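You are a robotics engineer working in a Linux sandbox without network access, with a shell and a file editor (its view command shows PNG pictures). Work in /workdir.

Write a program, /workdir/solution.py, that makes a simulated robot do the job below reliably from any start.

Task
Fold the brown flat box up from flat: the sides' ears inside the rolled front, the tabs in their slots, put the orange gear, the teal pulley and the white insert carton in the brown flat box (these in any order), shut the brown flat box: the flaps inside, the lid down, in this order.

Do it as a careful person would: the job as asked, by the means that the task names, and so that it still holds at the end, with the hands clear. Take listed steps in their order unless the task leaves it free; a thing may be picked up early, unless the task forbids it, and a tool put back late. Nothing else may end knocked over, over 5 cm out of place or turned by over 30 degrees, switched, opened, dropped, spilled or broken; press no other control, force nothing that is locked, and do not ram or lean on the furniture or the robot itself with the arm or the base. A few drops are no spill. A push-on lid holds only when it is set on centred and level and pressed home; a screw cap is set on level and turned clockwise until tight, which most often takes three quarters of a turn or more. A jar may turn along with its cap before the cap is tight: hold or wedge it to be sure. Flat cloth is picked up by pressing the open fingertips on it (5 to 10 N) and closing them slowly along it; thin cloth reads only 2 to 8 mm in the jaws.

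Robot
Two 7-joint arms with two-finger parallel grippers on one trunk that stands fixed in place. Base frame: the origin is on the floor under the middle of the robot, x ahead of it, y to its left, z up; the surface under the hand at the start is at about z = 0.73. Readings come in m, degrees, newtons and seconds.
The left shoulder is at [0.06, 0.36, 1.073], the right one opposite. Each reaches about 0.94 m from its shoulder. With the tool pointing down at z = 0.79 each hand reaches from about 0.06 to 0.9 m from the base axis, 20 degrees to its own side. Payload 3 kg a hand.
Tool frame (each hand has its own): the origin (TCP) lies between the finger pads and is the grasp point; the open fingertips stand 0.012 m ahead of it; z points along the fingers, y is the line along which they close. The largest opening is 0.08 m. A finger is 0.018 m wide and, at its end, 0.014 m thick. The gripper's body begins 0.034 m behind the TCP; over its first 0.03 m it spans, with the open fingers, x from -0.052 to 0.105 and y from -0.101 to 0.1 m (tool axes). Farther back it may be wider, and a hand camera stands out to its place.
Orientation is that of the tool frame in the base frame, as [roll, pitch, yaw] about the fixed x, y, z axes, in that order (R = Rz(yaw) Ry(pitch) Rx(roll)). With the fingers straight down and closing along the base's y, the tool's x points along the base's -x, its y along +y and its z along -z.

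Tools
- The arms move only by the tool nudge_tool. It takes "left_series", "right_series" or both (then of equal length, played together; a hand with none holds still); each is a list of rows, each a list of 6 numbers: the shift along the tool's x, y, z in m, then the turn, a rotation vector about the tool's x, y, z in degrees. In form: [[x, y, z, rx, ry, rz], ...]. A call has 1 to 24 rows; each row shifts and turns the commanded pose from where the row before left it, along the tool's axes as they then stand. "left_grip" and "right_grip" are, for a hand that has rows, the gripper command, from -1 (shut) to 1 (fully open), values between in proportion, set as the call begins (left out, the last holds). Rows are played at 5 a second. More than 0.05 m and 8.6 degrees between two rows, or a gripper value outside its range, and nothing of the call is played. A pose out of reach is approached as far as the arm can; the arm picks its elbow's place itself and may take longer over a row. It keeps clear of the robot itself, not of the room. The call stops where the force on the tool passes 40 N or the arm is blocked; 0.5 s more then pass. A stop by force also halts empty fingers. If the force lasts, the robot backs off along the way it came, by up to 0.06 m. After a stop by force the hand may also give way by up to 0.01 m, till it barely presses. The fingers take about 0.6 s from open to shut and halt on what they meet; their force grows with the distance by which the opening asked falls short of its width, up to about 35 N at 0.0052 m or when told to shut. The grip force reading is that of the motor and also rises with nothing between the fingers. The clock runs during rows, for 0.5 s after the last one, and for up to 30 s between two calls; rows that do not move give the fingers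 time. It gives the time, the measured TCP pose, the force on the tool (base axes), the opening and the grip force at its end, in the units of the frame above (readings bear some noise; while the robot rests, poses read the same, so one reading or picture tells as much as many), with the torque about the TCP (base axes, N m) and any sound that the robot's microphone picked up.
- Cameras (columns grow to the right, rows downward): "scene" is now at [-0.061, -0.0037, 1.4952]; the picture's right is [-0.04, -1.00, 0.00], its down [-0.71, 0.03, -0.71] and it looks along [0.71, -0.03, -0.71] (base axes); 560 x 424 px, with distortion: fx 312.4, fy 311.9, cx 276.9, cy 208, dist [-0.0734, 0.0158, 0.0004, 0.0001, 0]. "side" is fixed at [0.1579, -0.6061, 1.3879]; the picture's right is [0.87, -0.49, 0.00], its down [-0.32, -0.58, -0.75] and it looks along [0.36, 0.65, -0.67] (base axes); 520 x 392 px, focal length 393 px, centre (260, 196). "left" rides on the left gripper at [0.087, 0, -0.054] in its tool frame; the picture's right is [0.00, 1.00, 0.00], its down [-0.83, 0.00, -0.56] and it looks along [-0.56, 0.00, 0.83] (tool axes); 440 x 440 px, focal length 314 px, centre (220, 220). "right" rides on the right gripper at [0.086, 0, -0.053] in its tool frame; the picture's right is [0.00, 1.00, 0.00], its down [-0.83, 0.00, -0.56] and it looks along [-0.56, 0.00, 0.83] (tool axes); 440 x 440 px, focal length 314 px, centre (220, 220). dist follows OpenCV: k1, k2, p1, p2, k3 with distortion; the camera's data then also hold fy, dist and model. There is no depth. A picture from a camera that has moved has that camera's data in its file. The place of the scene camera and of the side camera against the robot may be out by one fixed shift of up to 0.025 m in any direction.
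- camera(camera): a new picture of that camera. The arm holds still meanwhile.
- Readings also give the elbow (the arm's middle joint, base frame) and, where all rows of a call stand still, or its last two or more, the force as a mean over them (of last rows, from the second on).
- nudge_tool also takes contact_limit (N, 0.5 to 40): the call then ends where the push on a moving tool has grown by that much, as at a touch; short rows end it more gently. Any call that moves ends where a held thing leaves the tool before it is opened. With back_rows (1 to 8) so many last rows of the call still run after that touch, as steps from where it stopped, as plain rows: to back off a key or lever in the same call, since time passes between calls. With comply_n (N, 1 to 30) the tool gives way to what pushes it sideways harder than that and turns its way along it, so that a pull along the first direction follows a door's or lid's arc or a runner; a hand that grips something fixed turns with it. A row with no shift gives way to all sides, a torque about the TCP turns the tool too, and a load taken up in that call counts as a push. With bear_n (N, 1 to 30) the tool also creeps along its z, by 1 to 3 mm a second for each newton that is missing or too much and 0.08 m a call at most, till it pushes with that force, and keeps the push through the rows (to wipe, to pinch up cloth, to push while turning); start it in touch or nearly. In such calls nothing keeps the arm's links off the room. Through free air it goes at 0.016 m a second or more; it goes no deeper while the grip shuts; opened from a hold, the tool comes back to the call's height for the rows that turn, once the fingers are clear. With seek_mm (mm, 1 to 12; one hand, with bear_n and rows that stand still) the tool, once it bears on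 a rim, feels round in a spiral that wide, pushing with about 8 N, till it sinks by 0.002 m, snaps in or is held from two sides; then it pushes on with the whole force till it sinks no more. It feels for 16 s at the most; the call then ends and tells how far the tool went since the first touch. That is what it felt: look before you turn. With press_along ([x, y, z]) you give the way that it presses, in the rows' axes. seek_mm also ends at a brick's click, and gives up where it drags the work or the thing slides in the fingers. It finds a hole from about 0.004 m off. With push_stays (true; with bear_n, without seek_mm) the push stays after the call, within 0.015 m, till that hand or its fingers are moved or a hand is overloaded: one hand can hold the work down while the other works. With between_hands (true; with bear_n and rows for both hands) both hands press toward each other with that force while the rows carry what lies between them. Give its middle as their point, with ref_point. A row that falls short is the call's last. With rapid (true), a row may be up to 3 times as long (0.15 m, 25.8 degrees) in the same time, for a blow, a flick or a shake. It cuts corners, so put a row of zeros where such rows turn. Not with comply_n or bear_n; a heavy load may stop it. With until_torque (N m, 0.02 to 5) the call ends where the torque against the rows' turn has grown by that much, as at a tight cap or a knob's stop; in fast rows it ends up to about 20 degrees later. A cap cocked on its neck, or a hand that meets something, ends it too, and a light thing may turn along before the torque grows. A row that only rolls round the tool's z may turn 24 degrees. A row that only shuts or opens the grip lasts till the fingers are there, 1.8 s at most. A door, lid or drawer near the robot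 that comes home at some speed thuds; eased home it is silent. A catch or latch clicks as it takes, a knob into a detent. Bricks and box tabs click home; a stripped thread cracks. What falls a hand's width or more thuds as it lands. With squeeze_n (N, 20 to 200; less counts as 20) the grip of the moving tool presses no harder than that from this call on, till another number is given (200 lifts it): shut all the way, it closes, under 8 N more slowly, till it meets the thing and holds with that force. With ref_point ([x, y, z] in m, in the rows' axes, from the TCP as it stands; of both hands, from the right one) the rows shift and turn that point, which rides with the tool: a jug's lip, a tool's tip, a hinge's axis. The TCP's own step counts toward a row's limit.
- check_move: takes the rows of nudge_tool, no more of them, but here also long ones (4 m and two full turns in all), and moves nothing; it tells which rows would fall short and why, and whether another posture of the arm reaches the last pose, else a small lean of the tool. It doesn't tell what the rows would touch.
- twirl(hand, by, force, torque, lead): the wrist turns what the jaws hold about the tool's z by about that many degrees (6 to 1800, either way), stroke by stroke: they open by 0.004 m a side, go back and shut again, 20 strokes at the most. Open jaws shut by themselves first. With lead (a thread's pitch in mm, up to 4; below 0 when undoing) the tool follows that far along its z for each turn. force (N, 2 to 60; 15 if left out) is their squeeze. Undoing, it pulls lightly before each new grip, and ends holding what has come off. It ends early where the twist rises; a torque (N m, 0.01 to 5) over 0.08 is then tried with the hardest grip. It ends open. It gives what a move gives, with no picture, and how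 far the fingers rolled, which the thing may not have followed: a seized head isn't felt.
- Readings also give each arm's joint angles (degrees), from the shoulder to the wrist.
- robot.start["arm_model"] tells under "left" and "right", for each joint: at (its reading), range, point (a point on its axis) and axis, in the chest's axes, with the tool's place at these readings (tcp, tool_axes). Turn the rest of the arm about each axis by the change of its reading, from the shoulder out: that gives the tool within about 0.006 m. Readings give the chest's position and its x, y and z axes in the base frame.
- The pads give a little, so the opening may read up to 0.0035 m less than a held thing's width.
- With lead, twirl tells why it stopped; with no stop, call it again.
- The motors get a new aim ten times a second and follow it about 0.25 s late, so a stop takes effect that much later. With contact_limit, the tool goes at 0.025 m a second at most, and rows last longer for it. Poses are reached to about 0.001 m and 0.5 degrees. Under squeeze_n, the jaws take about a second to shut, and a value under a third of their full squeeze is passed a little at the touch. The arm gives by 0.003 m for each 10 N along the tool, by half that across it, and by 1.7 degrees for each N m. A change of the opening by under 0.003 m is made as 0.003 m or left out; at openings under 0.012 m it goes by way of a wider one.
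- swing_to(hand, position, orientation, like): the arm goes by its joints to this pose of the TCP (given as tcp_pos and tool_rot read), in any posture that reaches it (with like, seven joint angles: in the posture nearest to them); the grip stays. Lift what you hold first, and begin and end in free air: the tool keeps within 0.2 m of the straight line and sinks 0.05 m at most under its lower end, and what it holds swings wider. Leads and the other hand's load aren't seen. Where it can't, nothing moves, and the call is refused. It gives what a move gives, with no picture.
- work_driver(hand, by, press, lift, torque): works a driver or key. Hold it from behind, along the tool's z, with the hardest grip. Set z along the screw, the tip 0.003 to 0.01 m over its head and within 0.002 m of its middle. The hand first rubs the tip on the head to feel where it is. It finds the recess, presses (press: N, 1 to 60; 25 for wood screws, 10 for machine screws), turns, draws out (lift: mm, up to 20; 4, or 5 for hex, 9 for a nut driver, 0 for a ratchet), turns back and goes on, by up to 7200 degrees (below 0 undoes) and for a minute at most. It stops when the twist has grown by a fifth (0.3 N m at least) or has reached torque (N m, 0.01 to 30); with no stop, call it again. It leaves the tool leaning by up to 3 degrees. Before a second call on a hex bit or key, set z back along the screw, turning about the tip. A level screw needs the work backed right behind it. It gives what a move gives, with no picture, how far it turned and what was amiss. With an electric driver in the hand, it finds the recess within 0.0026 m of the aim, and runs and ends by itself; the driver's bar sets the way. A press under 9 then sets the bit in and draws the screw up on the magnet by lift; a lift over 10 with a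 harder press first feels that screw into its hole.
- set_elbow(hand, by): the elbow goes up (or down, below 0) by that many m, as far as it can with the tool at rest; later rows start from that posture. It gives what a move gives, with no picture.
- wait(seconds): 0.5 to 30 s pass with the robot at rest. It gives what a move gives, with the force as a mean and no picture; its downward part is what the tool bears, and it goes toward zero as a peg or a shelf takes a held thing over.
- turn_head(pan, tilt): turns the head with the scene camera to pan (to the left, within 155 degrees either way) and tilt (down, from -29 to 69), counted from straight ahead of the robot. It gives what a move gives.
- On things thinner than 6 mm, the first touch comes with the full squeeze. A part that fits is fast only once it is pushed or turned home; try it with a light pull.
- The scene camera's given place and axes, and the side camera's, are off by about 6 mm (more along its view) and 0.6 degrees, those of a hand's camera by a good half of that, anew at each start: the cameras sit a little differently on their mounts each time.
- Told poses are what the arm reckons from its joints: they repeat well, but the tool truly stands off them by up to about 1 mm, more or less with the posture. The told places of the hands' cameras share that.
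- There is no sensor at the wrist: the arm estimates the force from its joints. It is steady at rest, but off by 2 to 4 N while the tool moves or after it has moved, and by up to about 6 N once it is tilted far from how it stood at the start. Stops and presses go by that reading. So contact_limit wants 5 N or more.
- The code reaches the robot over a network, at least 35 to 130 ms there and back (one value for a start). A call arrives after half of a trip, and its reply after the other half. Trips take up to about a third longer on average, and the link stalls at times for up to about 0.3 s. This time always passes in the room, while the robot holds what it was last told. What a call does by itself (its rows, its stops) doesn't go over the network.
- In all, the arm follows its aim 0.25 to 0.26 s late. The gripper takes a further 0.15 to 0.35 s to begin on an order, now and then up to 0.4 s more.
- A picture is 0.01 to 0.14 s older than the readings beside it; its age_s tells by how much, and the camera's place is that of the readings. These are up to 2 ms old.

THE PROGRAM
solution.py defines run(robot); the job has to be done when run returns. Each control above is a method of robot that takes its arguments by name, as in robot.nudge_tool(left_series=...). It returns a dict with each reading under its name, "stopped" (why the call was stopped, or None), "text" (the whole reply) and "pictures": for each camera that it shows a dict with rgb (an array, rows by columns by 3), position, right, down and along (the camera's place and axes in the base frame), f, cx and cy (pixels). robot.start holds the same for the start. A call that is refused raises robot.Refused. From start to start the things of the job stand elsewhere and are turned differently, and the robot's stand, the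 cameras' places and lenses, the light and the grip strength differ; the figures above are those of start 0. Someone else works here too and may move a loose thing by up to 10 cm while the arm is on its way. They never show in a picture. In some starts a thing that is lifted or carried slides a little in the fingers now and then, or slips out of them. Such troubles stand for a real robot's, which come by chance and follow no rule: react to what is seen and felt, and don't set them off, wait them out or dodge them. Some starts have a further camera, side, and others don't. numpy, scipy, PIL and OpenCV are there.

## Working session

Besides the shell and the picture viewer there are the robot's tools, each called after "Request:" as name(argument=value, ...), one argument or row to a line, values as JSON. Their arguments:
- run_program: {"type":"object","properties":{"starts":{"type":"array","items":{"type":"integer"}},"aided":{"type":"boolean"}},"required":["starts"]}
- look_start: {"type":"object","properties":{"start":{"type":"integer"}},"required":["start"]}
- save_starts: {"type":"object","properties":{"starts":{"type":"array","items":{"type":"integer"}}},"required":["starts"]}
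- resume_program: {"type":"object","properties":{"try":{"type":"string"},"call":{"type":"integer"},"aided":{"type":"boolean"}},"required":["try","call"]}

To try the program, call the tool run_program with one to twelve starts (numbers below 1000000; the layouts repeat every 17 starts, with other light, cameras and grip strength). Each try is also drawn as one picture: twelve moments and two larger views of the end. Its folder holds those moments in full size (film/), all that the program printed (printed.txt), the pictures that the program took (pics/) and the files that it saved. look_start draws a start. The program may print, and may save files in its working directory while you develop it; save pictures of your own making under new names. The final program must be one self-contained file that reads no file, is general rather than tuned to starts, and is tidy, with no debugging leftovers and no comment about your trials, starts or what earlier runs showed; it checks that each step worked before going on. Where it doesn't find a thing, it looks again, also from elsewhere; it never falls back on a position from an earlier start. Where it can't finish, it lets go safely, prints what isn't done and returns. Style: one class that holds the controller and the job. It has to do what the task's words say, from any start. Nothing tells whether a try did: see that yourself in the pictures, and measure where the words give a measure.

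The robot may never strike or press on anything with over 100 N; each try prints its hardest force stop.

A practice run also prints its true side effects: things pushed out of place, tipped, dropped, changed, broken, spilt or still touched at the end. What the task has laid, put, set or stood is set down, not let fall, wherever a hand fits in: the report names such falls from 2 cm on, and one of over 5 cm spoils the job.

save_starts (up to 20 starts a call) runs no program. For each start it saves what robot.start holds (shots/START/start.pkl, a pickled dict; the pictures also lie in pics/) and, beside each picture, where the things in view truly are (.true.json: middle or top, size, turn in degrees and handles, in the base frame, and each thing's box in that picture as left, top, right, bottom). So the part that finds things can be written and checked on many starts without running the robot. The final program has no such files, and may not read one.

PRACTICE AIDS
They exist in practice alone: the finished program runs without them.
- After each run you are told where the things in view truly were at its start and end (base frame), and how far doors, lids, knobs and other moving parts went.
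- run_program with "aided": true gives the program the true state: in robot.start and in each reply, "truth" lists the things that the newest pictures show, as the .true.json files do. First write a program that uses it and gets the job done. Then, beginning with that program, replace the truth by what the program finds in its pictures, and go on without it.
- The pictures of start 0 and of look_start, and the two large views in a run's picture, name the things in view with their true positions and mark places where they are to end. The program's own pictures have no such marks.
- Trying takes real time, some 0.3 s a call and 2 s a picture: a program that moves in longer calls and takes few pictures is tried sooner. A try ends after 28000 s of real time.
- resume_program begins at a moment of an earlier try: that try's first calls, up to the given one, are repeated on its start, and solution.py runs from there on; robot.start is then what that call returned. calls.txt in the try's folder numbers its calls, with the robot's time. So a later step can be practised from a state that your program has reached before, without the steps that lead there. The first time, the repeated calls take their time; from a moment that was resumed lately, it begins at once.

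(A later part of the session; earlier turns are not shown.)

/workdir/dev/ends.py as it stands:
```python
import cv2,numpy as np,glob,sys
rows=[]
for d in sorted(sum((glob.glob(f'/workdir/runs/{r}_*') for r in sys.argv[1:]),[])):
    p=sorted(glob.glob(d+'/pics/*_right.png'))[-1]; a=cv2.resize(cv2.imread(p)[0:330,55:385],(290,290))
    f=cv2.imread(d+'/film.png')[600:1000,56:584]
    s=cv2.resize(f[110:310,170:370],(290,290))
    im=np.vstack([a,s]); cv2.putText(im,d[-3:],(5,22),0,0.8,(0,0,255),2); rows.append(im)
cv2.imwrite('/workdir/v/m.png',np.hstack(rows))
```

View /workdir/v/m.png

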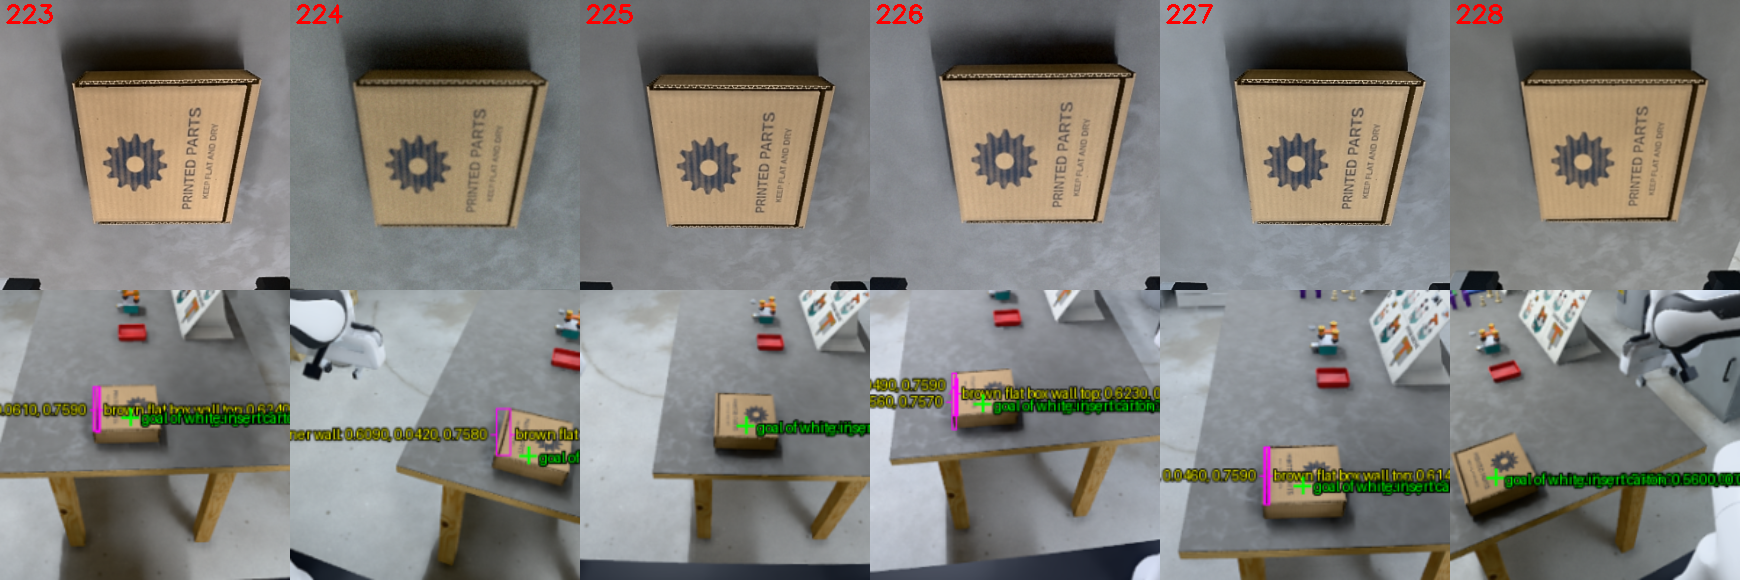

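Request:
run_program(
  starts=[229,230,231,232,233,234],
)

```text
start 229: the program ran to its end; ended at 867 s after 468 calls; force stops 0; side effects: none; picture: runs/098_start229/film.png
truly, at the start (base frame, m): brown flat box middle [0.545, -0.119, 0.731], turned 173.0 degrees; orange gear middle [0.477, 0.177, 0.741], turned 77.0 degrees; brown flat box inside top [0.545, -0.12, 0.733], turned 173.0 degrees; teal pulley middle [0.699, 0.102, 0.74], turned 79.0 degrees; white insert carton middle [0.78, 0.072, 0.74], turned -104.0 degrees; brown flat box left back ear middle [0.643, -0.243, 0.731], turned to 0.0 degrees (shut 90.0, open 0.0); brown flat box left side middle [0.657, -0.132, 0.731], turned to 0.0 degrees (shut 90.0, open 0.0); brown flat box left lid wing middle [0.619, -0.352, 0.731], turned to 0.0 degrees (shut 90.0, open 0.0); brown flat box back wall middle [0.532, -0.23, 0.731], turned to -0.0 degrees (shut 90.0, open 0.0); brown flat box lid middle [0.518, -0.336, 0.731], turned to 0.0 degrees (shut 90.0, open 0.0); brown flat box left front ear middle [0.67, -0.021, 0.731], turned to -0.0 degrees (shut 90.0, open 0.0); brown flat box right back ear middle [0.421, -0.216, 0.731], turned to 0.0 degrees (shut 90.0, open 0.0); brown flat box inner wall middle [0.566, 0.05, 0.731], turned to -0.0 degrees (shut 90.0, open 0.0); brown flat box lid flap middle [0.506, -0.438, 0.731], turned to 0.0 degrees (shut 90.0, open 0.0); brown flat box right lid wing middle [0.417, -0.327, 0.731], turned to 0.0 degrees (shut 90.0, open 0.0); brown flat box front wall middle [0.559, -0.007, 0.731], turned to -0.0 degrees (shut 90.0, open 0.0)
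truly, at the end (base frame, m): brown flat box middle [0.543, -0.107, 0.731], turned 172.0 degrees; orange gear middle [0.51, -0.129, 0.744], turned 98.0 degrees; brown flat box inside top [0.543, -0.108, 0.733], turned 172.0 degrees; teal pulley middle [0.573, -0.136, 0.743], turned 100.0 degrees; white insert carton middle [0.554, -0.079, 0.743], turned -99.0 degrees; brown flat box back wall middle [0.53, -0.194, 0.757], turned to 87.6 degrees (shut 90.0, open 0.0); brown flat box right back ear middle [0.473, -0.181, 0.757], turned to 89.6 degrees (shut 90.0, open 0.0); brown flat box left back ear middle [0.589, -0.198, 0.757], turned to 89.6 degrees (shut 90.0, open 0.0); brown flat box lid middle [0.542, -0.114, 0.782], turned to 92.8 degrees (shut 90.0, open 0.0)
truly, parts that move: brown flat box left back ear turns from 90 (shut) to 0 (open) degrees: 0 at the start, -7 to 146 on the way, 89.6 at the end; brown flat box left side turns from 90 (shut) to 0 (open) degrees: 0 at the start, 0 to 139.4 on the way, 89.3 at the end; brown flat box left lid wing turns from 90 (shut) to 0 (open) degrees: 0 at the start, 0 to 156.6 on the way, 92.5 at the end; brown flat box back wall turns from 90 (shut) to 0 (open) degrees: -0 at the start, -3.3 to 90.5 on the way, 87.6 at the end; brown flat box lid turns from 90 (shut) to 0 (open) degrees: 0 at the start, 0 to 92.8 on the way, 92.8 at the end; brown flat box left front ear turns from 90 (shut) to 0 (open) degrees: -0 at the start, -6.8 to 146.7 on the way, 89.6 at the end; brown flat box right back ear turns from 90 (shut) to 0 (open) degrees: 0 at the start, -6.8 to 145 on the way, 89.6 at the end; brown flat box inner wall turns from 90 (shut) to 0 (open) degrees: -0 at the start, -0 to 122.8 on the way, 99.6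 at the end

start 230: the program ran to its end; ended at 894 s after 503 calls; force stops 0; side effects: none; picture: runs/098_start230/film.png
truly, at the start (base frame, m): brown flat box middle [0.688, -0.049, 0.731], turned 168.0 degrees; orange gear middle [0.528, 0.203, 0.741], turned 144.0 degrees; brown flat box inside top [0.687, -0.051, 0.733], turned 168.0 degrees; teal pulley middle [0.614, 0.225, 0.74], turned 53.0 degrees; white insert carton middle [0.718, 0.227, 0.74], turned -106.0 degrees; brown flat box lid middle [0.64, -0.263, 0.731], turned to 0.0 degrees (shut 90.0, open 0.0); brown flat box back wall middle [0.663, -0.159, 0.731], turned to -0.0 degrees (shut 90.0, open 0.0); brown flat box right lid wing middle [0.54, -0.244, 0.731], turned to 0.0 degrees (shut 90.0, open 0.0); brown flat box left lid wing middle [0.739, -0.288, 0.731], turned to 0.0 degrees (shut 90.0, open 0.0); brown flat box lid flap middle [0.618, -0.363, 0.731], turned to 0.0 degrees (shut 90.0, open 0.0); brown flat box right back ear middle [0.554, -0.134, 0.731], turned to 0.0 degrees (shut 90.0, open 0.0); brown flat box left back ear middle [0.773, -0.182, 0.731], turned to 0.0 degrees (shut 90.0, open 0.0); brown flat box right side middle [0.578, -0.025, 0.731], turned to 0.0 degrees (shut 90.0, open 0.0); brown flat box left side middle [0.797, -0.073, 0.731], turned to 0.0 degrees (shut 90.0, open 0.0); brown flat box right front ear middle [0.603, 0.085, 0.731], turned to -0.0 degrees (shut 90.0, open 0.0); brown flat box inner wall middle [0.724, 0.116, 0.731], turned to -0.0 degrees (shut 90.0, open 0.0)
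truly, at the end (base frame, m): brown flat box middle [0.626, -0.02, 0.731], turned 179.0 degrees; orange gear middle [0.593, -0.049, 0.744], turned 173.0 degrees; brown flat box inside top [0.626, -0.022, 0.733], turned 179.0 degrees; teal pulley middle [0.662, -0.051, 0.743], turned 81.0 degrees; white insert carton middle [0.628, 0.006, 0.743], turned -91.0 degrees; brown flat box right front ear middle [0.57, 0.064, 0.757], turned to 89.6 degrees (shut 90.0, open 0.0); brown flat box wall top middle [0.627, 0.063, 0.783], turned to 81.5 degrees (shut 90.0, open 0.0); brown flat box front wall middle [0.627, 0.066, 0.757], turned to 89.5 degrees (shut 90.0, open 0.0); brown flat box inner wall middle [0.627, 0.059, 0.758], turned to 97.6 degrees (shut 90.0, open 0.0); brown flat box lid flap middle [0.627, 0.055, 0.76], turned to 86.7 degrees (shut 90.0, open 0.0)
truly, parts that move: brown flat box lid turns from 90 (shut) to 0 (open) degrees: 0 at the start, -0.6 to 93.1 on the way, 93.1 at the end; brown flat box back wall turns from 90 (shut) to 0 (open) degrees: -0 at the start, -1 to 90.5 on the way, 87.6 at the end; brown flat box right lid wing turns from 90 (shut) to 0 (open) degrees: 0 at the start, 0 to 155.5 on the way, 91.9 at the end; brown flat box left lid wing turns from 90 (shut) to 0 (open) degrees: 0 at the start, 0 to 155.7 on the way, 91.8 at the end; brown flat box lid flap turns from 90 (shut) to 0 (open) degrees: 0 at the start, 0 to 113.5 on the way, 86.7 at the end; brown flat box right back ear turns from 90 (shut) to 0 (open) degrees: 0 at the start, -9.3 to 143.7 on the way, 89.5 at the end; brown flat box left back ear turns from 90 (shut) to 0 (open) degrees: 0 at the start, -6.8 to 145.4 on the way, 89.6 at the end; brown flat box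 right side turns from 90 (shut) to 0 (open) degrees: 0 at the start, 0 to 140.5 on the way, 89.7 at the end

start 231: the program ran to its end; ended at 956 s after 533 calls; force stops 0; side effects: none; picture: runs/098_start231/film.png
truly, at the start (base frame, m): brown flat box middle [0.707, -0.135, 0.731], turned 174.0 degrees; orange gear middle [0.564, 0.077, 0.741], turned -82.0 degrees; brown flat box inside top [0.707, -0.137, 0.733], turned 174.0 degrees; teal pulley middle [0.685, 0.159, 0.74], turned 19.0 degrees; white insert carton middle [0.802, 0.125, 0.74], turned -83.0 degrees; brown flat box right back ear middle [0.583, -0.234, 0.731], turned to 0.0 degrees (shut 90.0, open 0.0); brown flat box right lid wing middle [0.582, -0.345, 0.731], turned to 0.0 degrees (shut 90.0, open 0.0); brown flat box right side middle [0.595, -0.123, 0.731], turned to 0.0 degrees (shut 90.0, open 0.0); brown flat box back wall middle [0.695, -0.247, 0.731], turned to -0.0 degrees (shut 90.0, open 0.0); brown flat box lid middle [0.683, -0.353, 0.731], turned to 0.0 degrees (shut 90.0, open 0.0); brown flat box inner wall middle [0.725, 0.033, 0.731], turned to -0.0 degrees (shut 90.0, open 0.0); brown flat box right front ear middle [0.608, -0.011, 0.731], turned to -0.0 degrees (shut 90.0, open 0.0); brown flat box wall top middle [0.722, 0.005, 0.731], turned to -0.0 degrees (shut 90.0, open 0.0); brown flat box lid flap middle [0.672, -0.455, 0.731], turned to 0.0 degrees (shut 90.0, open 0.0); brown flat box front wall middle [0.719, -0.024, 0.731], turned to -0.0 degrees (shut 90.0, open 0.0); brown flat box left back ear middle [0.806, -0.258, 0.731], turned to 0.0 degrees (shut 90.0, open 0.0)
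truly, at the end (base frame, m): brown flat box middle [0.665, 0.026, 0.731], turned 180.0 degrees; orange gear middle [0.632, -0.003, 0.744], turned -32.0 degrees; brown flat box inside top [0.665, 0.025, 0.733], turned 180.0 degrees; teal pulley middle [0.701, -0.003, 0.743], turned 49.0 degrees; white insert carton middle [0.664, 0.052, 0.743], turned -91.0 degrees; brown flat box right front ear middle [0.608, 0.11, 0.757], turned to 89.6 degrees (shut 90.0, open 0.0); brown flat box wall top middle [0.665, 0.11, 0.783], turned to 80.0 degrees (shut 90.0, open 0.0); brown flat box front wall middle [0.665, 0.113, 0.757], turned to 89.5 degrees (shut 90.0, open 0.0); brown flat box inner wall middle [0.665, 0.106, 0.759], turned to 99.1 degrees (shut 90.0, open 0.0); brown flat box lid flap middle [0.665, 0.101, 0.761], turned to 87.1 degrees (shut 90.0, open 0.0); brown flat box left front ear middle [0.722, 0.109, 0.757], turned to 89.6 degrees (shut 90.0, open 0.0)
truly, parts that move: brown flat box right back ear turns from 90 (shut) to 0 (open) degrees: 0 at the start, -9.2 to 144.6 on the way, 89.4 at the end; brown flat box right lid wing turns from 90 (shut) to 0 (open) degrees: 0 at the start, 0 to 156.7 on the way, 92.5 at the end; brown flat box right side turns from 90 (shut) to 0 (open) degrees: 0 at the start, 0 to 140.4 on the way, 89.7 at the end; brown flat box back wall turns from 90 (shut) to 0 (open) degrees: -0 at the start, -0.7 to 90.5 on the way, 87.5 at the end; brown flat box lid turns from 90 (shut) to 0 (open) degrees: 0 at the start, -0.6 to 92.6 on the way, 92.6 at the end; brown flat box inner wall turns from 90 (shut) to 0 (open) degrees: -0 at the start, -0 to 122.7 on the way, 99.1 at the end; brown flat box right front ear turns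 from 90 (shut) to 0 (open) degrees: -0 at the start, -8.9 to 146.4 on the way, 89.6 at the end; brown flat box wall top turns from 90 (shut) to 0 (open) degrees: -0 at the start, -0.1 to 80.8 on the way, 80 at the end

start 232: the program ran to its end; ended at 1022 s after 560 calls; force stops 0; side effects: none; picture: runs/098_start232/film.png
truly, at the start (base frame, m): brown flat box middle [0.605, -0.07, 0.731], turned -174.0 degrees; orange gear middle [0.524, 0.178, 0.741], turned 11.0 degrees; brown flat box inside top [0.605, -0.072, 0.733], turned -174.0 degrees; teal pulley middle [0.607, 0.193, 0.74], turned 3.0 degrees; white insert carton middle [0.776, 0.18, 0.74], turned -62.0 degrees; brown flat box back wall middle [0.617, -0.182, 0.731], turned to -0.0 degrees (shut 90.0, open 0.0); brown flat box lid middle [0.629, -0.288, 0.731], turned to 0.0 degrees (shut 90.0, open 0.0); brown flat box right back ear middle [0.506, -0.194, 0.731], turned to 0.0 degrees (shut 90.0, open 0.0); brown flat box right lid wing middle [0.528, -0.303, 0.731], turned to 0.0 degrees (shut 90.0, open 0.0); brown flat box left back ear middle [0.729, -0.169, 0.731], turned to 0.0 degrees (shut 90.0, open 0.0); brown flat box left lid wing middle [0.731, -0.28, 0.731], turned to 0.0 degrees (shut 90.0, open 0.0); brown flat box lid flap middle [0.64, -0.39, 0.731], turned to 0.0 degrees (shut 90.0, open 0.0); brown flat box right side middle [0.493, -0.083, 0.731], turned to 0.0 degrees (shut 90.0, open 0.0); brown flat box left side middle [0.716, -0.058, 0.731], turned to 0.0 degrees (shut 90.0, open 0.0); brown flat box inner wall middle [0.586, 0.098, 0.731], turned to -0.0 degrees (shut 90.0, open 0.0); brown flat box front wall middle [0.593, 0.041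, 0.731], turned to -0.0 degrees (shut 90.0, open 0.0)
truly, at the end (base frame, m): brown flat box middle [0.624, -0.025, 0.731], turned 179.0 degrees; orange gear middle [0.592, -0.053, 0.744], turned 39.0 degrees; brown flat box inside top [0.624, -0.026, 0.733], turned 179.0 degrees; teal pulley middle [0.659, -0.054, 0.743], turned 32.0 degrees; white insert carton middle [0.624, 0.003, 0.743], turned -90.0 degrees; brown flat box right front ear middle [0.567, 0.059, 0.757], turned to 89.6 degrees (shut 90.0, open 0.0); brown flat box wall top middle [0.624, 0.059, 0.783], turned to 86.0 degrees (shut 90.0, open 0.0); brown flat box front wall middle [0.624, 0.062, 0.757], turned to 89.4 degrees (shut 90.0, open 0.0); brown flat box inner wall middle [0.624, 0.055, 0.758], turned to 93.2 degrees (shut 90.0, open 0.0); brown flat box lid flap middle [0.624, 0.051, 0.758], turned to 86.8 degrees (shut 90.0, open 0.0)
truly, parts that move: brown flat box back wall turns from 90 (shut) to 0 (open) degrees: -0 at the start, -0.8 to 90.5 on the way, 88.1 at the end; brown flat box lid turns from 90 (shut) to 0 (open) degrees: 0 at the start, -0.1 to 93.1 on the way, 93.1 at the end; brown flat box right back ear turns from 90 (shut) to 0 (open) degrees: 0 at the start, -8.4 to 145.5 on the way, 89.5 at the end; brown flat box right lid wing turns from 90 (shut) to 0 (open) degrees: 0 at the start, 0 to 157.1 on the way, 92.8 at the end; brown flat box left back ear turns from 90 (shut) to 0 (open) degrees: 0 at the start, -6.8 to 146.4 on the way, 89.6 at the end; brown flat box left lid wing turns from 90 (shut) to 0 (open) degrees: 0 at the start, 0 to 154.4 on the way, 91.2 at the end; brown flat box lid flap turns from 90 (shut) to 0 (open) degrees: 0 at the start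, 0 to 113.3 on the way, 86.8 at the end; brown flat box right side turns from 90 (shut) to 0 (open) degrees: 0 at the start, 0 to 140.1 on the way, 89.4 at the end

start 233: the program ran to its end; ended at 988 s after 542 calls; force stops 1, the hardest at 40 N; side effects: none; picture: runs/098_start233/film.png
truly, at the start (base frame, m): brown flat box middle [0.658, -0.178, 0.731], turned -144.0 degrees; orange gear middle [0.564, 0.092, 0.741], turned 111.0 degrees; brown flat box inside top [0.659, -0.18, 0.733], turned -144.0 degrees; teal pulley middle [0.764, 0.111, 0.74], turned 66.0 degrees; white insert carton middle [0.812, 0.031, 0.74], turned -79.0 degrees; brown flat box right side middle [0.568, -0.245, 0.731], turned to 0.0 degrees (shut 90.0, open 0.0); brown flat box right back ear middle [0.634, -0.335, 0.731], turned to 0.0 degrees (shut 90.0, open 0.0); brown flat box left front ear middle [0.682, -0.021, 0.731], turned to -0.0 degrees (shut 90.0, open 0.0); brown flat box right front ear middle [0.502, -0.154, 0.731], turned to -0.0 degrees (shut 90.0, open 0.0); brown flat box back wall middle [0.725, -0.269, 0.731], turned to -0.0 degrees (shut 90.0, open 0.0); brown flat box inner wall middle [0.558, -0.042, 0.731], turned to -0.0 degrees (shut 90.0, open 0.0); brown flat box front wall middle [0.592, -0.088, 0.731], turned to -0.0 degrees (shut 90.0, open 0.0); brown flat box right lid wing middle [0.708, -0.418, 0.731], turned to 0.0 degrees (shut 90.0, open 0.0); brown flat box wall top middle [0.575, -0.065, 0.731], turned to -0.0 degrees (shut 90.0, open 0.0); brown flat box lid middle [0.788, -0.355, 0.731], turned to 0.0 degrees (shut 90.0, open 0.0); brown flat box left side middle [0.749, -0.112, 0.731], turned to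 0.0 degrees (shut 90.0, open 0.0)
truly, at the end (base frame, m): brown flat box middle [0.67, 0.027, 0.731], turned 179.0 degrees; orange gear middle [0.636, -0.002, 0.744], turned 148.0 degrees; brown flat box inside top [0.67, 0.025, 0.733], turned 179.0 degrees; teal pulley middle [0.706, 0.0, 0.743], turned 146.0 degrees; white insert carton middle [0.672, 0.059, 0.743], turned -90.0 degrees; brown flat box right front ear middle [0.614, 0.111, 0.757], turned to 89.6 degrees (shut 90.0, open 0.0); brown flat box wall top middle [0.671, 0.11, 0.783], turned to 79.1 degrees (shut 90.0, open 0.0); brown flat box front wall middle [0.671, 0.113, 0.757], turned to 89.6 degrees (shut 90.0, open 0.0); brown flat box inner wall middle [0.671, 0.106, 0.759], turned to 99.9 degrees (shut 90.0, open 0.0); brown flat box lid flap middle [0.671, 0.102, 0.758], turned to 86.3 degrees (shut 90.0, open 0.0)
truly, parts that move: brown flat box right side turns from 90 (shut) to 0 (open) degrees: 0 at the start, 0 to 139.8 on the way, 89.7 at the end; brown flat box right back ear turns from 90 (shut) to 0 (open) degrees: 0 at the start, -7.9 to 146.8 on the way, 89.5 at the end; brown flat box left front ear turns from 90 (shut) to 0 (open) degrees: -0 at the start, -6.9 to 146.8 on the way, 89.6 at the end; brown flat box right front ear turns from 90 (shut) to 0 (open) degrees: -0 at the start, -7.6 to 148.1 on the way, 89.6 at the end; brown flat box back wall turns from 90 (shut) to 0 (open) degrees: -0 at the start, -1.7 to 90.5 on the way, 87.6 at the end; brown flat box inner wall turns from 90 (shut) to 0 (open) degrees: -0 at the start, -0.1 to 122.5 on the way, 99.9 at the end; brown flat box front wall turns from 90 (shut) to 0 (open) degrees: -0 at the start, -1.1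 to 92.2 on the way, 89.6 at the end; brown flat box right lid wing turns from 90 (shut) to 0 (open) degrees: 0 at the start, 0 to 154.3 on the way, 91.3 at the end

start 234: the program ran to its end; ended at 888 s after 497 calls; force stops 0; side effects: none; picture: runs/098_start234/film.png
truly, at the start (base frame, m): brown flat box middle [0.539, -0.155, 0.731], turned -178.0 degrees; orange gear middle [0.538, 0.103, 0.741], turned -95.0 degrees; brown flat box inside top [0.539, -0.157, 0.733], turned -178.0 degrees; teal pulley middle [0.692, 0.058, 0.74], turned 108.0 degrees; white insert carton middle [0.767, 0.013, 0.74], turned -2.0 degrees; brown flat box lid middle [0.546, -0.375, 0.731], turned to 0.0 degrees (shut 90.0, open 0.0); brown flat box left lid wing middle [0.647, -0.375, 0.731], turned to 0.0 degrees (shut 90.0, open 0.0); brown flat box lid flap middle [0.549, -0.477, 0.731], turned to 0.0 degrees (shut 90.0, open 0.0); brown flat box inner wall middle [0.534, 0.014, 0.731], turned to -0.0 degrees (shut 90.0, open 0.0); brown flat box back wall middle [0.542, -0.268, 0.731], turned to -0.0 degrees (shut 90.0, open 0.0); brown flat box right lid wing middle [0.444, -0.381, 0.731], turned to 0.0 degrees (shut 90.0, open 0.0); brown flat box wall top middle [0.535, -0.014, 0.731], turned to -0.0 degrees (shut 90.0, open 0.0); brown flat box left back ear middle [0.654, -0.264, 0.731], turned to 0.0 degrees (shut 90.0, open 0.0); brown flat box left front ear middle [0.647, -0.04, 0.731], turned to -0.0 degrees (shut 90.0, open 0.0); brown flat box front wall middle [0.536, -0.043, 0.731], turned to -0.0 degrees (shut 90.0, open 0.0); brown flat box right back ear middle [0.43, -0.27, 0.731], turned to 0.0 degrees (shut 90.0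, open 0.0)
truly, at the end (base frame, m): brown flat box middle [0.555, -0.089, 0.731], turned -179.0 degrees; orange gear middle [0.526, -0.116, 0.744], turned -64.0 degrees; brown flat box inside top [0.555, -0.09, 0.733], turned -179.0 degrees; teal pulley middle [0.591, -0.116, 0.743], turned 120.0 degrees; white insert carton middle [0.555, -0.062, 0.743], turned -88.0 degrees; brown flat box right back ear middle [0.498, -0.173, 0.757], turned to 89.4 degrees (shut 90.0, open 0.0); brown flat box back wall middle [0.556, -0.176, 0.757], turned to 87.6 degrees (shut 90.0, open 0.0); brown flat box left back ear middle [0.614, -0.171, 0.757], turned to 89.7 degrees (shut 90.0, open 0.0)
truly, parts that move: brown flat box lid turns from 90 (shut) to 0 (open) degrees: 0 at the start, -1.2 to 93.9 on the way, 93.9 at the end; brown flat box left lid wing turns from 90 (shut) to 0 (open) degrees: 0 at the start, 0 to 154.1 on the way, 90.9 at the end; brown flat box lid flap turns from 90 (shut) to 0 (open) degrees: 0 at the start, 0 to 110.9 on the way, 85.9 at the end; brown flat box inner wall turns from 90 (shut) to 0 (open) degrees: -0 at the start, -0 to 123.2 on the way, 99.4 at the end; brown flat box back wall turns from 90 (shut) to 0 (open) degrees: -0 at the start, -0.8 to 90.5 on the way, 87.6 at the end; brown flat box right lid wing turns from 90 (shut) to 0 (open) degrees: 0 at the start, 0 to 155.6 on the way, 91.9 at the end; brown flat box wall top turns from 90 (shut) to 0 (open) degrees: -0 at the start, -0.1 to 80.8 on the way, 79.7 at the end; brown flat box left back ear turns from 90 (shut) to 0 (open) degrees: 0 at the start, -8 to 145.9 on the way, 89.7 at the end
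```

```bash
cd /workdir && cmp solution.py bak/final_097.py && echo same; python3 dev/ends.py 098; for d in runs/097_* runs/098_*; do echo "$d: $(cat $d/printed.txt | cut -c1-120)"; done; ls runs/098_start232 runs/098_start232/film
```

```text
same
runs/097_start223: Trouble: stopped in row 19 (left hand): the force on the tool passed its limit at 40 N (the readings are from after the 
runs/097_start224: 
runs/097_start225: 
runs/097_start226: Trouble: stopped in row 10 (left hand): the force on the tool passed its limit at 40 N (the readings are from after the 
runs/097_start227: 
runs/097_start228: 
runs/098_start229: 
runs/098_start230: 
runs/098_start231: 
runs/098_start232: 
runs/098_start233: 
runs/098_start234: 
runs/098_start232:
calls.txt
film
film.png
pics
printed.txt
solution.py

runs/098_start232/film:
00_0s.png
01_27s.png
02_74s.png
03_105s.png
04_162s.png
05_226s.png
06_366s.png
07_506s.png
08_624s.png
09_730s.png
10_911s.png
11_1022s.png
```

View /workdir/v/m.png

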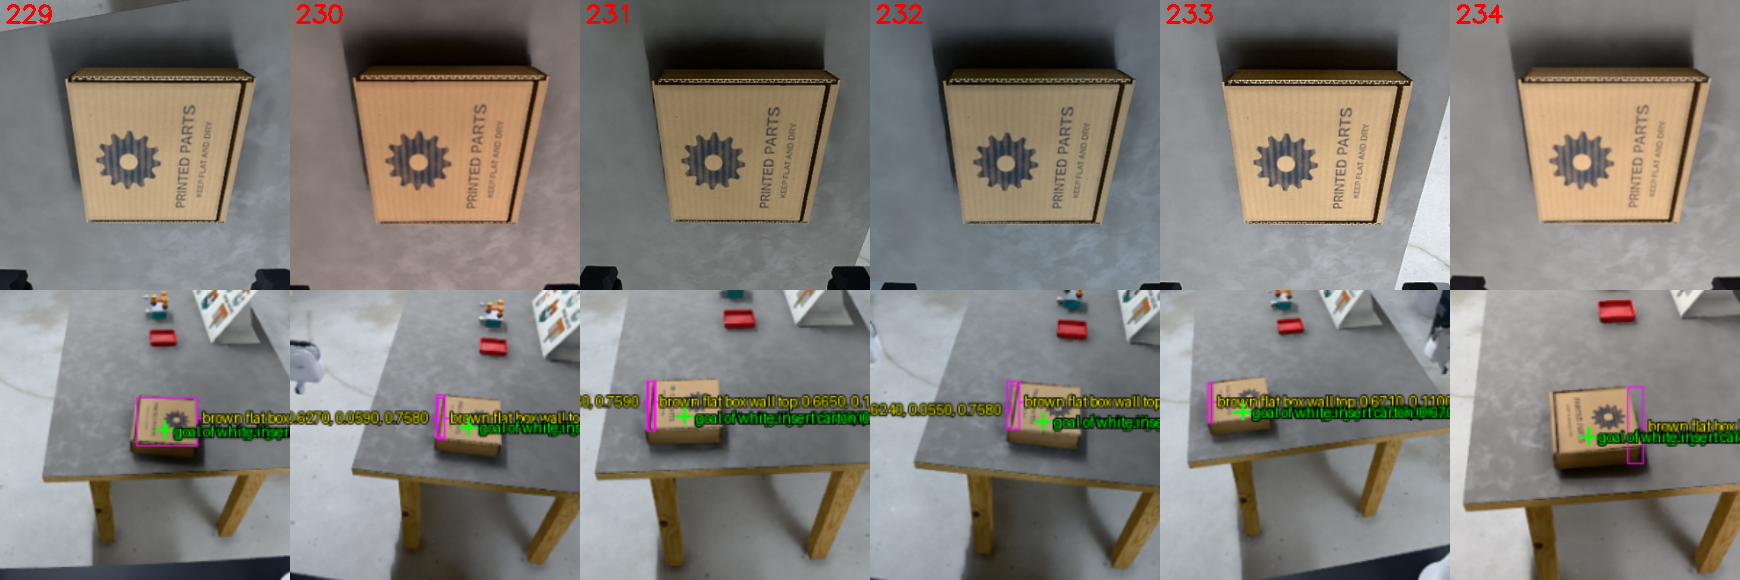

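Request:
run_program(
  starts=[235,236,237,238,239],
)

```text
start 235: the program ran to its end; ended at 928 s after 504 calls; force stops 0; side effects: none; picture: runs/099_start235/film.png
truly, at the start (base frame, m): brown flat box middle [0.632, -0.194, 0.731], turned -142.0 degrees; orange gear middle [0.524, 0.032, 0.741], turned 58.0 degrees; brown flat box inside top [0.633, -0.196, 0.733], turned -142.0 degrees; teal pulley middle [0.618, 0.049, 0.74], turned 85.0 degrees; white insert carton middle [0.694, 0.065, 0.74], turned -51.0 degrees; brown flat box right side middle [0.543, -0.263, 0.731], turned to 0.0 degrees (shut 90.0, open 0.0); brown flat box right front ear middle [0.474, -0.174, 0.731], turned to -0.0 degrees (shut 90.0, open 0.0); brown flat box right back ear middle [0.612, -0.351, 0.731], turned to 0.0 degrees (shut 90.0, open 0.0); brown flat box front wall middle [0.563, -0.106, 0.731], turned to -0.0 degrees (shut 90.0, open 0.0); brown flat box back wall middle [0.701, -0.283, 0.731], turned to -0.0 degrees (shut 90.0, open 0.0); brown flat box wall top middle [0.545, -0.083, 0.731], turned to -0.0 degrees (shut 90.0, open 0.0); brown flat box right lid wing middle [0.688, -0.432, 0.731], turned to 0.0 degrees (shut 90.0, open 0.0); brown flat box inner wall middle [0.527, -0.06, 0.731], turned to -0.0 degrees (shut 90.0, open 0.0); brown flat box left front ear middle [0.651, -0.037, 0.731], turned to -0.0 degrees (shut 90.0, open 0.0); brown flat box lid middle [0.766, -0.367, 0.731], turned to 0.0 degrees (shut 90.0, open 0.0); brown flat box left side middle [0.72, -0.125, 0.731], turned to 0.0 degrees (shut 90.0, open 0.0)
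truly, at the end (base frame, m): brown flat box middle [0.531, -0.126, 0.731], turned 180.0 degrees; orange gear middle [0.497, -0.155, 0.744], turned 117.0 degrees; brown flat box inside top [0.531, -0.127, 0.733], turned 180.0 degrees; teal pulley middle [0.565, -0.155, 0.743], turned 124.0 degrees; white insert carton middle [0.532, -0.097, 0.743], turned -90.0 degrees; brown flat box right back ear middle [0.472, -0.209, 0.757], turned to 89.5 degrees (shut 90.0, open 0.0); brown flat box back wall middle [0.53, -0.213, 0.757], turned to 87.6 degrees (shut 90.0, open 0.0); brown flat box left back ear middle [0.588, -0.209, 0.757], turned to 89.7 degrees (shut 90.0, open 0.0); brown flat box lid middle [0.531, -0.133, 0.781], turned to 93.4 degrees (shut 90.0, open 0.0); brown flat box right lid wing middle [0.449, -0.129, 0.761], turned to 92.5 degrees (shut 90.0, open 0.0); brown flat box right side middle [0.444, -0.125, 0.757], turned to 89.4 degrees (shut 90.0, open 0.0)
truly, parts that move: brown flat box right side turns from 90 (shut) to 0 (open) degrees: 0 at the start, 0 to 140.9 on the way, 89.4 at the end; brown flat box right front ear turns from 90 (shut) to 0 (open) degrees: -0 at the start, -9.8 to 147 on the way, 89.6 at the end; brown flat box right back ear turns from 90 (shut) to 0 (open) degrees: 0 at the start, -10 to 146.1 on the way, 89.5 at the end; brown flat box front wall turns from 90 (shut) to 0 (open) degrees: -0 at the start, -0.1 to 91.9 on the way, 89.5 at the end; brown flat box back wall turns from 90 (shut) to 0 (open) degrees: -0 at the start, -1.5 to 90.5 on the way, 87.6 at the end; brown flat box wall top turns from 90 (shut) to 0 (open) degrees: -0 at the start, -0.1 to 81.2 on the way, 80.3 at the end; brown flat box right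 lid wing turns from 90 (shut) to 0 (open) degrees: 0 at the start, 0 to 156.7 on the way, 92.5 at the end; brown flat box inner wall turns from 90 (shut) to 0 (open) degrees: -0 at the start, -0 to 123.1 on the way, 98.8 at the end

start 236: the program ran to its end; ended at 915 s after 518 calls; force stops 0; side effects: none; picture: runs/099_start236/film.png
truly, at the start (base frame, m): brown flat box middle [0.656, -0.003, 0.731], turned 159.0 degrees; orange gear middle [0.603, 0.249, 0.741], turned 93.0 degrees; brown flat box inside top [0.656, -0.005, 0.733], turned 159.0 degrees; teal pulley middle [0.763, 0.27, 0.74], turned 96.0 degrees; white insert carton middle [0.854, 0.154, 0.74], turned -45.0 degrees; brown flat box lid middle [0.579, -0.208, 0.731], turned to -0.0 degrees (shut 90.0, open 0.0); brown flat box back wall middle [0.617, -0.108, 0.731], turned to -0.0 degrees (shut 90.0, open 0.0); brown flat box right lid wing middle [0.483, -0.176, 0.731], turned to 0.0 degrees (shut 90.0, open 0.0); brown flat box right back ear middle [0.512, -0.068, 0.731], turned to 0.0 degrees (shut 90.0, open 0.0); brown flat box left lid wing middle [0.673, -0.247, 0.731], turned to 0.0 degrees (shut 90.0, open 0.0); brown flat box lid flap middle [0.543, -0.304, 0.731], turned to 0.0 degrees (shut 90.0, open 0.0); brown flat box left back ear middle [0.722, -0.147, 0.731], turned to 0.0 degrees (shut 90.0, open 0.0); brown flat box right side middle [0.551, 0.036, 0.731], turned to 0.0 degrees (shut 90.0, open 0.0); brown flat box left side middle [0.761, -0.043, 0.731], turned to 0.0 degrees (shut 90.0, open 0.0); brown flat box right front ear middle [0.591, 0.142, 0.731], turned to -0.0 degrees (shut 90.0, open 0.0); brown flat box front wall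 middle [0.696, 0.102, 0.731], turned to -0.0 degrees (shut 90.0, open 0.0)
truly, at the end (base frame, m): brown flat box middle [0.667, 0.023, 0.731], turned 179.0 degrees; orange gear middle [0.631, -0.006, 0.744], turned 122.0 degrees; brown flat box inside top [0.667, 0.021, 0.733], turned 179.0 degrees; teal pulley middle [0.7, -0.007, 0.743], turned 123.0 degrees; white insert carton middle [0.668, 0.052, 0.743], turned 179.0 degrees; brown flat box right front ear middle [0.61, 0.107, 0.757], turned to 89.6 degrees (shut 90.0, open 0.0); brown flat box wall top middle [0.667, 0.106, 0.783], turned to 79.9 degrees (shut 90.0, open 0.0); brown flat box front wall middle [0.667, 0.109, 0.757], turned to 89.5 degrees (shut 90.0, open 0.0); brown flat box inner wall middle [0.667, 0.102, 0.759], turned to 99.1 degrees (shut 90.0, open 0.0); brown flat box lid flap middle [0.667, 0.098, 0.757], turned to 86.1 degrees (shut 90.0, open 0.0)
truly, parts that move: brown flat box lid turns from 90 (shut) to 0 (open) degrees: -0 at the start, -0.6 to 93.7 on the way, 93.7 at the end; brown flat box back wall turns from 90 (shut) to 0 (open) degrees: -0 at the start, -2.8 to 90.5 on the way, 87.9 at the end; brown flat box right lid wing turns from 90 (shut) to 0 (open) degrees: 0 at the start, 0 to 153.2 on the way, 90.6 at the end; brown flat box right back ear turns from 90 (shut) to 0 (open) degrees: 0 at the start, -8.2 to 144.4 on the way, 89.5 at the end; brown flat box left lid wing turns from 90 (shut) to 0 (open) degrees: 0 at the start, 0 to 156.7 on the way, 92 at the end; brown flat box lid flap turns from 90 (shut) to 0 (open) degrees: 0 at the start, 0 to 115.2 on the way, 86.1 at the end; brown flat box left back ear turns from 90 (shut) to 0 (open) degrees: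 0 at the start, -6.7 to 145.8 on the way, 90.2 at the end; brown flat box right side turns from 90 (shut) to 0 (open) degrees: 0 at the start, 0 to 140 on the way, 89.5 at the end

start 237: the program ran to its end; ended at 1018 s after 563 calls; force stops 0; side effects: none; picture: runs/099_start237/film.png
truly, at the start (base frame, m): brown flat box middle [0.603, -0.142, 0.731], turned 173.0 degrees; orange gear middle [0.456, 0.08, 0.741], turned 141.0 degrees; brown flat box inside top [0.603, -0.144, 0.733], turned 173.0 degrees; teal pulley middle [0.537, 0.15, 0.74], turned 23.0 degrees; white insert carton middle [0.752, 0.084, 0.74], turned -104.0 degrees; brown flat box back wall middle [0.589, -0.254, 0.731], turned to -0.0 degrees (shut 90.0, open 0.0); brown flat box left back ear middle [0.7, -0.267, 0.731], turned to 0.0 degrees (shut 90.0, open 0.0); brown flat box lid middle [0.576, -0.36, 0.731], turned to 0.0 degrees (shut 90.0, open 0.0); brown flat box left lid wing middle [0.676, -0.376, 0.731], turned to 0.0 degrees (shut 90.0, open 0.0); brown flat box left side middle [0.714, -0.156, 0.731], turned to 0.0 degrees (shut 90.0, open 0.0); brown flat box right back ear middle [0.478, -0.239, 0.731], turned to 0.0 degrees (shut 90.0, open 0.0); brown flat box right lid wing middle [0.474, -0.35, 0.731], turned to 0.0 degrees (shut 90.0, open 0.0); brown flat box right side middle [0.492, -0.128, 0.731], turned to 0.0 degrees (shut 90.0, open 0.0); brown flat box lid flap middle [0.563, -0.461, 0.731], turned to 0.0 degrees (shut 90.0, open 0.0); brown flat box front wall middle [0.617, -0.031, 0.731], turned to -0.0 degrees (shut 90.0, open 0.0); brown flat box left front ear middle [0.728, -0.044, 0.731], turned to -0.0 degrees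 (shut 90.0, open 0.0)
truly, at the end (base frame, m): brown flat box middle [0.574, -0.075, 0.731], turned 179.0 degrees; orange gear middle [0.541, -0.102, 0.744], turned -150.0 degrees; brown flat box inside top [0.574, -0.077, 0.733], turned 179.0 degrees; teal pulley middle [0.608, -0.103, 0.743], turned 55.0 degrees; white insert carton middle [0.576, -0.046, 0.743], turned -92.0 degrees; brown flat box right back ear middle [0.514, -0.158, 0.757], turned to 89.4 degrees (shut 90.0, open 0.0); brown flat box back wall middle [0.572, -0.163, 0.757], turned to 87.6 degrees (shut 90.0, open 0.0); brown flat box left back ear middle [0.631, -0.16, 0.757], turned to 89.6 degrees (shut 90.0, open 0.0)
truly, parts that move: brown flat box back wall turns from 90 (shut) to 0 (open) degrees: -0 at the start, -4.1 to 90.5 on the way, 87.6 at the end; brown flat box left back ear turns from 90 (shut) to 0 (open) degrees: 0 at the start, -8.7 to 145.9 on the way, 89.6 at the end; brown flat box lid turns from 90 (shut) to 0 (open) degrees: 0 at the start, 0 to 93.1 on the way, 93.1 at the end; brown flat box left lid wing turns from 90 (shut) to 0 (open) degrees: 0 at the start, 0 to 156.5 on the way, 92.4 at the end; brown flat box left side turns from 90 (shut) to 0 (open) degrees: 0 at the start, 0 to 140.2 on the way, 89.4 at the end; brown flat box right back ear turns from 90 (shut) to 0 (open) degrees: 0 at the start, -6.8 to 145.9 on the way, 89.4 at the end; brown flat box right lid wing turns from 90 (shut) to 0 (open) degrees: 0 at the start, 0 to 155.2 on the way, 91.8 at the end; brown flat box right side turns from 90 (shut) to 0 (open) degrees: 0 at the start, 0 to 139.2 on the way, 89.7 at the end

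start 238: the program ran to its end; ended at 863 s after 480 calls; force stops 0; side effects: none; picture: runs/099_start238/film.png
truly, at the start (base frame, m): brown flat box middle [0.545, -0.053, 0.731], turned 163.0 degrees; orange gear middle [0.502, 0.215, 0.741], turned 60.0 degrees; brown flat box inside top [0.544, -0.054, 0.733], turned 163.0 degrees; teal pulley middle [0.651, 0.23, 0.74], turned 124.0 degrees; white insert carton middle [0.733, 0.132, 0.74], turned -92.0 degrees; brown flat box back wall middle [0.511, -0.16, 0.731], turned to -0.0 degrees (shut 90.0, open 0.0); brown flat box left back ear middle [0.618, -0.193, 0.731], turned to 0.0 degrees (shut 90.0, open 0.0); brown flat box left side middle [0.652, -0.086, 0.731], turned to 0.0 degrees (shut 90.0, open 0.0); brown flat box lid middle [0.479, -0.262, 0.731], turned to -0.0 degrees (shut 90.0, open 0.0); brown flat box right front ear middle [0.471, 0.088, 0.731], turned to -0.0 degrees (shut 90.0, open 0.0); brown flat box left lid wing middle [0.575, -0.295, 0.731], turned to 0.0 degrees (shut 90.0, open 0.0); brown flat box right back ear middle [0.404, -0.126, 0.731], turned to 0.0 degrees (shut 90.0, open 0.0); brown flat box right side middle [0.438, -0.019, 0.731], turned to 0.0 degrees (shut 90.0, open 0.0); brown flat box front wall middle [0.578, 0.055, 0.731], turned to -0.0 degrees (shut 90.0, open 0.0); brown flat box right lid wing middle [0.381, -0.234, 0.731], turned to 0.0 degrees (shut 90.0, open 0.0); brown flat box left front ear middle [0.685, 0.021, 0.731], turned to -0.0 degrees (shut 90.0, open 0.0)
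truly, at the end (base frame, m): brown flat box middle [0.573, -0.063, 0.731], turned 177.0 degrees; orange gear middle [0.541, -0.089, 0.744], turned 87.0 degrees; brown flat box inside top [0.573, -0.065, 0.733], turned 177.0 degrees; teal pulley middle [0.606, -0.094, 0.743], turned 151.0 degrees; white insert carton middle [0.577, -0.037, 0.743], turned -94.0 degrees; brown flat box right back ear middle [0.51, -0.143, 0.757], turned to 89.7 degrees (shut 90.0, open 0.0); brown flat box back wall middle [0.568, -0.151, 0.757], turned to 87.6 degrees (shut 90.0, open 0.0); brown flat box right front ear middle [0.521, 0.023, 0.757], turned to 89.6 degrees (shut 90.0, open 0.0); brown flat box wall top middle [0.578, 0.02, 0.783], turned to 80.3 degrees (shut 90.0, open 0.0)
truly, parts that move: brown flat box back wall turns from 90 (shut) to 0 (open) degrees: -0 at the start, -0.8 to 90.5 on the way, 87.6 at the end; brown flat box left back ear turns from 90 (shut) to 0 (open) degrees: 0 at the start, -7.4 to 146 on the way, 89.8 at the end; brown flat box left side turns from 90 (shut) to 0 (open) degrees: 0 at the start, 0 to 139.6 on the way, 89.4 at the end; brown flat box lid turns from 90 (shut) to 0 (open) degrees: -0 at the start, -0 to 93.3 on the way, 93.3 at the end; brown flat box right front ear turns from 90 (shut) to 0 (open) degrees: -0 at the start, -9 to 146.6 on the way, 89.6 at the end; brown flat box left lid wing turns from 90 (shut) to 0 (open) degrees: 0 at the start, 0 to 154.6 on the way, 91.2 at the end; brown flat box right back ear turns from 90 (shut) to 0 (open) degrees: 0 at the start, -9.2 to 145.4 on the way, 89.7 at the end; brown flat box right side turns from 90 (shut) to 0 (open) degrees: 0 at the start, 0 to 140.5 on the way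, 89.4 at the end

start 239: the program ran to its end; ended at 931 s after 502 calls; force stops 0; side effects: none; picture: runs/099_start239/film.png
truly, at the start (base frame, m): brown flat box middle [0.62, -0.158, 0.731], turned -145.0 degrees; orange gear middle [0.499, 0.086, 0.741], turned 84.0 degrees; brown flat box inside top [0.621, -0.159, 0.733], turned -145.0 degrees; teal pulley middle [0.592, 0.116, 0.74], turned 136.0 degrees; white insert carton middle [0.673, 0.108, 0.74], turned -111.0 degrees; brown flat box right back ear middle [0.592, -0.313, 0.731], turned to 0.0 degrees (shut 90.0, open 0.0); brown flat box right lid wing middle [0.664, -0.398, 0.731], turned to 0.0 degrees (shut 90.0, open 0.0); brown flat box back wall middle [0.684, -0.25, 0.731], turned to -0.0 degrees (shut 90.0, open 0.0); brown flat box right side middle [0.528, -0.222, 0.731], turned to 0.0 degrees (shut 90.0, open 0.0); brown flat box lid middle [0.746, -0.337, 0.731], turned to 0.0 degrees (shut 90.0, open 0.0); brown flat box inner wall middle [0.523, -0.018, 0.731], turned to -0.0 degrees (shut 90.0, open 0.0); brown flat box wall top middle [0.539, -0.042, 0.731], turned to -0.0 degrees (shut 90.0, open 0.0); brown flat box left front ear middle [0.648, -0.001, 0.731], turned to -0.0 degrees (shut 90.0, open 0.0); brown flat box lid flap middle [0.804, -0.422, 0.731], turned to 0.0 degrees (shut 90.0, open 0.0); brown flat box left back ear middle [0.776, -0.185, 0.731], turned to 0.0 degrees (shut 90.0, open 0.0); brown flat box left lid wing middle [0.831, -0.282, 0.731], turned to 0.0 degrees (shut 90.0, open 0.0)
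truly, at the end (base frame, m): brown flat box middle [0.57, -0.074, 0.731], turned -180.0 degrees; orange gear middle [0.539, -0.104, 0.744], turned 114.0 degrees; brown flat box inside top [0.57, -0.076, 0.733], turned -180.0 degrees; teal pulley middle [0.605, -0.104, 0.743], turned 167.0 degrees; white insert carton middle [0.576, -0.047, 0.743], turned -89.0 degrees; brown flat box right back ear middle [0.512, -0.158, 0.757], turned to 89.4 degrees (shut 90.0, open 0.0); brown flat box back wall middle [0.57, -0.162, 0.757], turned to 87.7 degrees (shut 90.0, open 0.0); brown flat box left back ear middle [0.628, -0.157, 0.757], turned to 89.9 degrees (shut 90.0, open 0.0)
truly, parts that move: brown flat box right back ear turns from 90 (shut) to 0 (open) degrees: 0 at the start, -8.8 to 144.6 on the way, 89.4 at the end; brown flat box right lid wing turns from 90 (shut) to 0 (open) degrees: 0 at the start, 0 to 156.9 on the way, 92.6 at the end; brown flat box back wall turns from 90 (shut) to 0 (open) degrees: -0 at the start, -1 to 90.5 on the way, 87.7 at the end; brown flat box right side turns from 90 (shut) to 0 (open) degrees: 0 at the start, 0 to 140.3 on the way, 89.3 at the end; brown flat box lid turns from 90 (shut) to 0 (open) degrees: 0 at the start, 0 to 92.9 on the way, 92.9 at the end; brown flat box inner wall turns from 90 (shut) to 0 (open) degrees: -0 at the start, -0 to 122.6 on the way, 99.7 at the end; brown flat box wall top turns from 90 (shut) to 0 (open) degrees: -0 at the start, -0.1 to 80.7 on the way, 79.3 at the end; brown flat box left front ear turns from 90 (shut) to 0 (open) degrees: -0 at the start, -6.4 to 145.5 on the way, 89.6 at the end
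```

```bash
cd /workdir && cmp solution.py bak/final_097.py && echo same; python3 dev/ends.py 099; for d in runs/099_*; do echo "$d: $(cat $d/printed.txt | cut -c1-120)"; done
for d in runs/09[789]_*; do echo -n "${d: -3} "; ls $d/pics | grep png | sed 's/.*_\(.\).*png/\1/' | tr -d '\n'; echo; done; ls runs/099_start237/pics | head -6; grep -n "open(\|truth\|pickle\|start [0-9]" solution.py | head
```

```text
same
runs/099_start235: 
runs/099_start236: 
runs/099_start237: 
runs/099_start238: 
runs/099_start239: 
223 lrssssrrrlllslrsrrrrrrrrlllllllrrllllllrrrrrrrrrrrr
224 lrssssrrrlllsllllrrrrrlllllllrrlllllllrrrrrrrrrrrr
225 lrssssrrrlllsllllrrrrrlllllllrrlllllllllrrrrrrrrrrrr
226 lrssssrrrlllslrsrrrrrrrrlllllllrrllllllrrrrrrrrrrrr
227 lrssssrrrlllsllllrrrrrlllllllllrrllllllrrrrrrrrrrrr
228 lrssssrrrlllslrrrrrrrrlllllllrrllllllrrrrrrrrrrrr
229 lrssssrrrlllslrrrrrrrlllllllllllllrrrrrrrrrrrr
230 lrssssrrrlllslllllrrrrrlllllllrrllllllrrrrrrrrrrrr
231 lrssssrrrlllsllllrrrrrlllllllllrrllllllrrrrrrrrrrrrrr
232 lrssssrrrlllslrrrrrrrrlllllllllrrllllllrrrrrrrrrrrr
233 lrssssrrrlllslrrrrrrrrlllllllrrlllllllrrrrrrrrrrrrrr
234 lrssssrrrlllsllllrrrrrlllllllrrllllllrrrrrrrrrrrr
235 lrssssrrrlllslrrrrrrrrlllllllrrllllllrrrrrrrrrrrr
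236 lrssssrrrlllslllllrrrrrlllllllrrlllllllrrrrrrrrrrrr
237 lrssssrrrlllslrrrrrrrlllllllllrrlllllllllrrrrrrrrrrrr
238 lrssssrrrlllsllllrrrrrlllllllllllllrrrrrrrrrrrr
239 lrssssrrrlllslrrrrrrrrlllllllrrllllllrrrrrrrrrrrr
000_left.json
000_left.png
000_right.json
000_right.png
000_scene.json
000_scene.png
```

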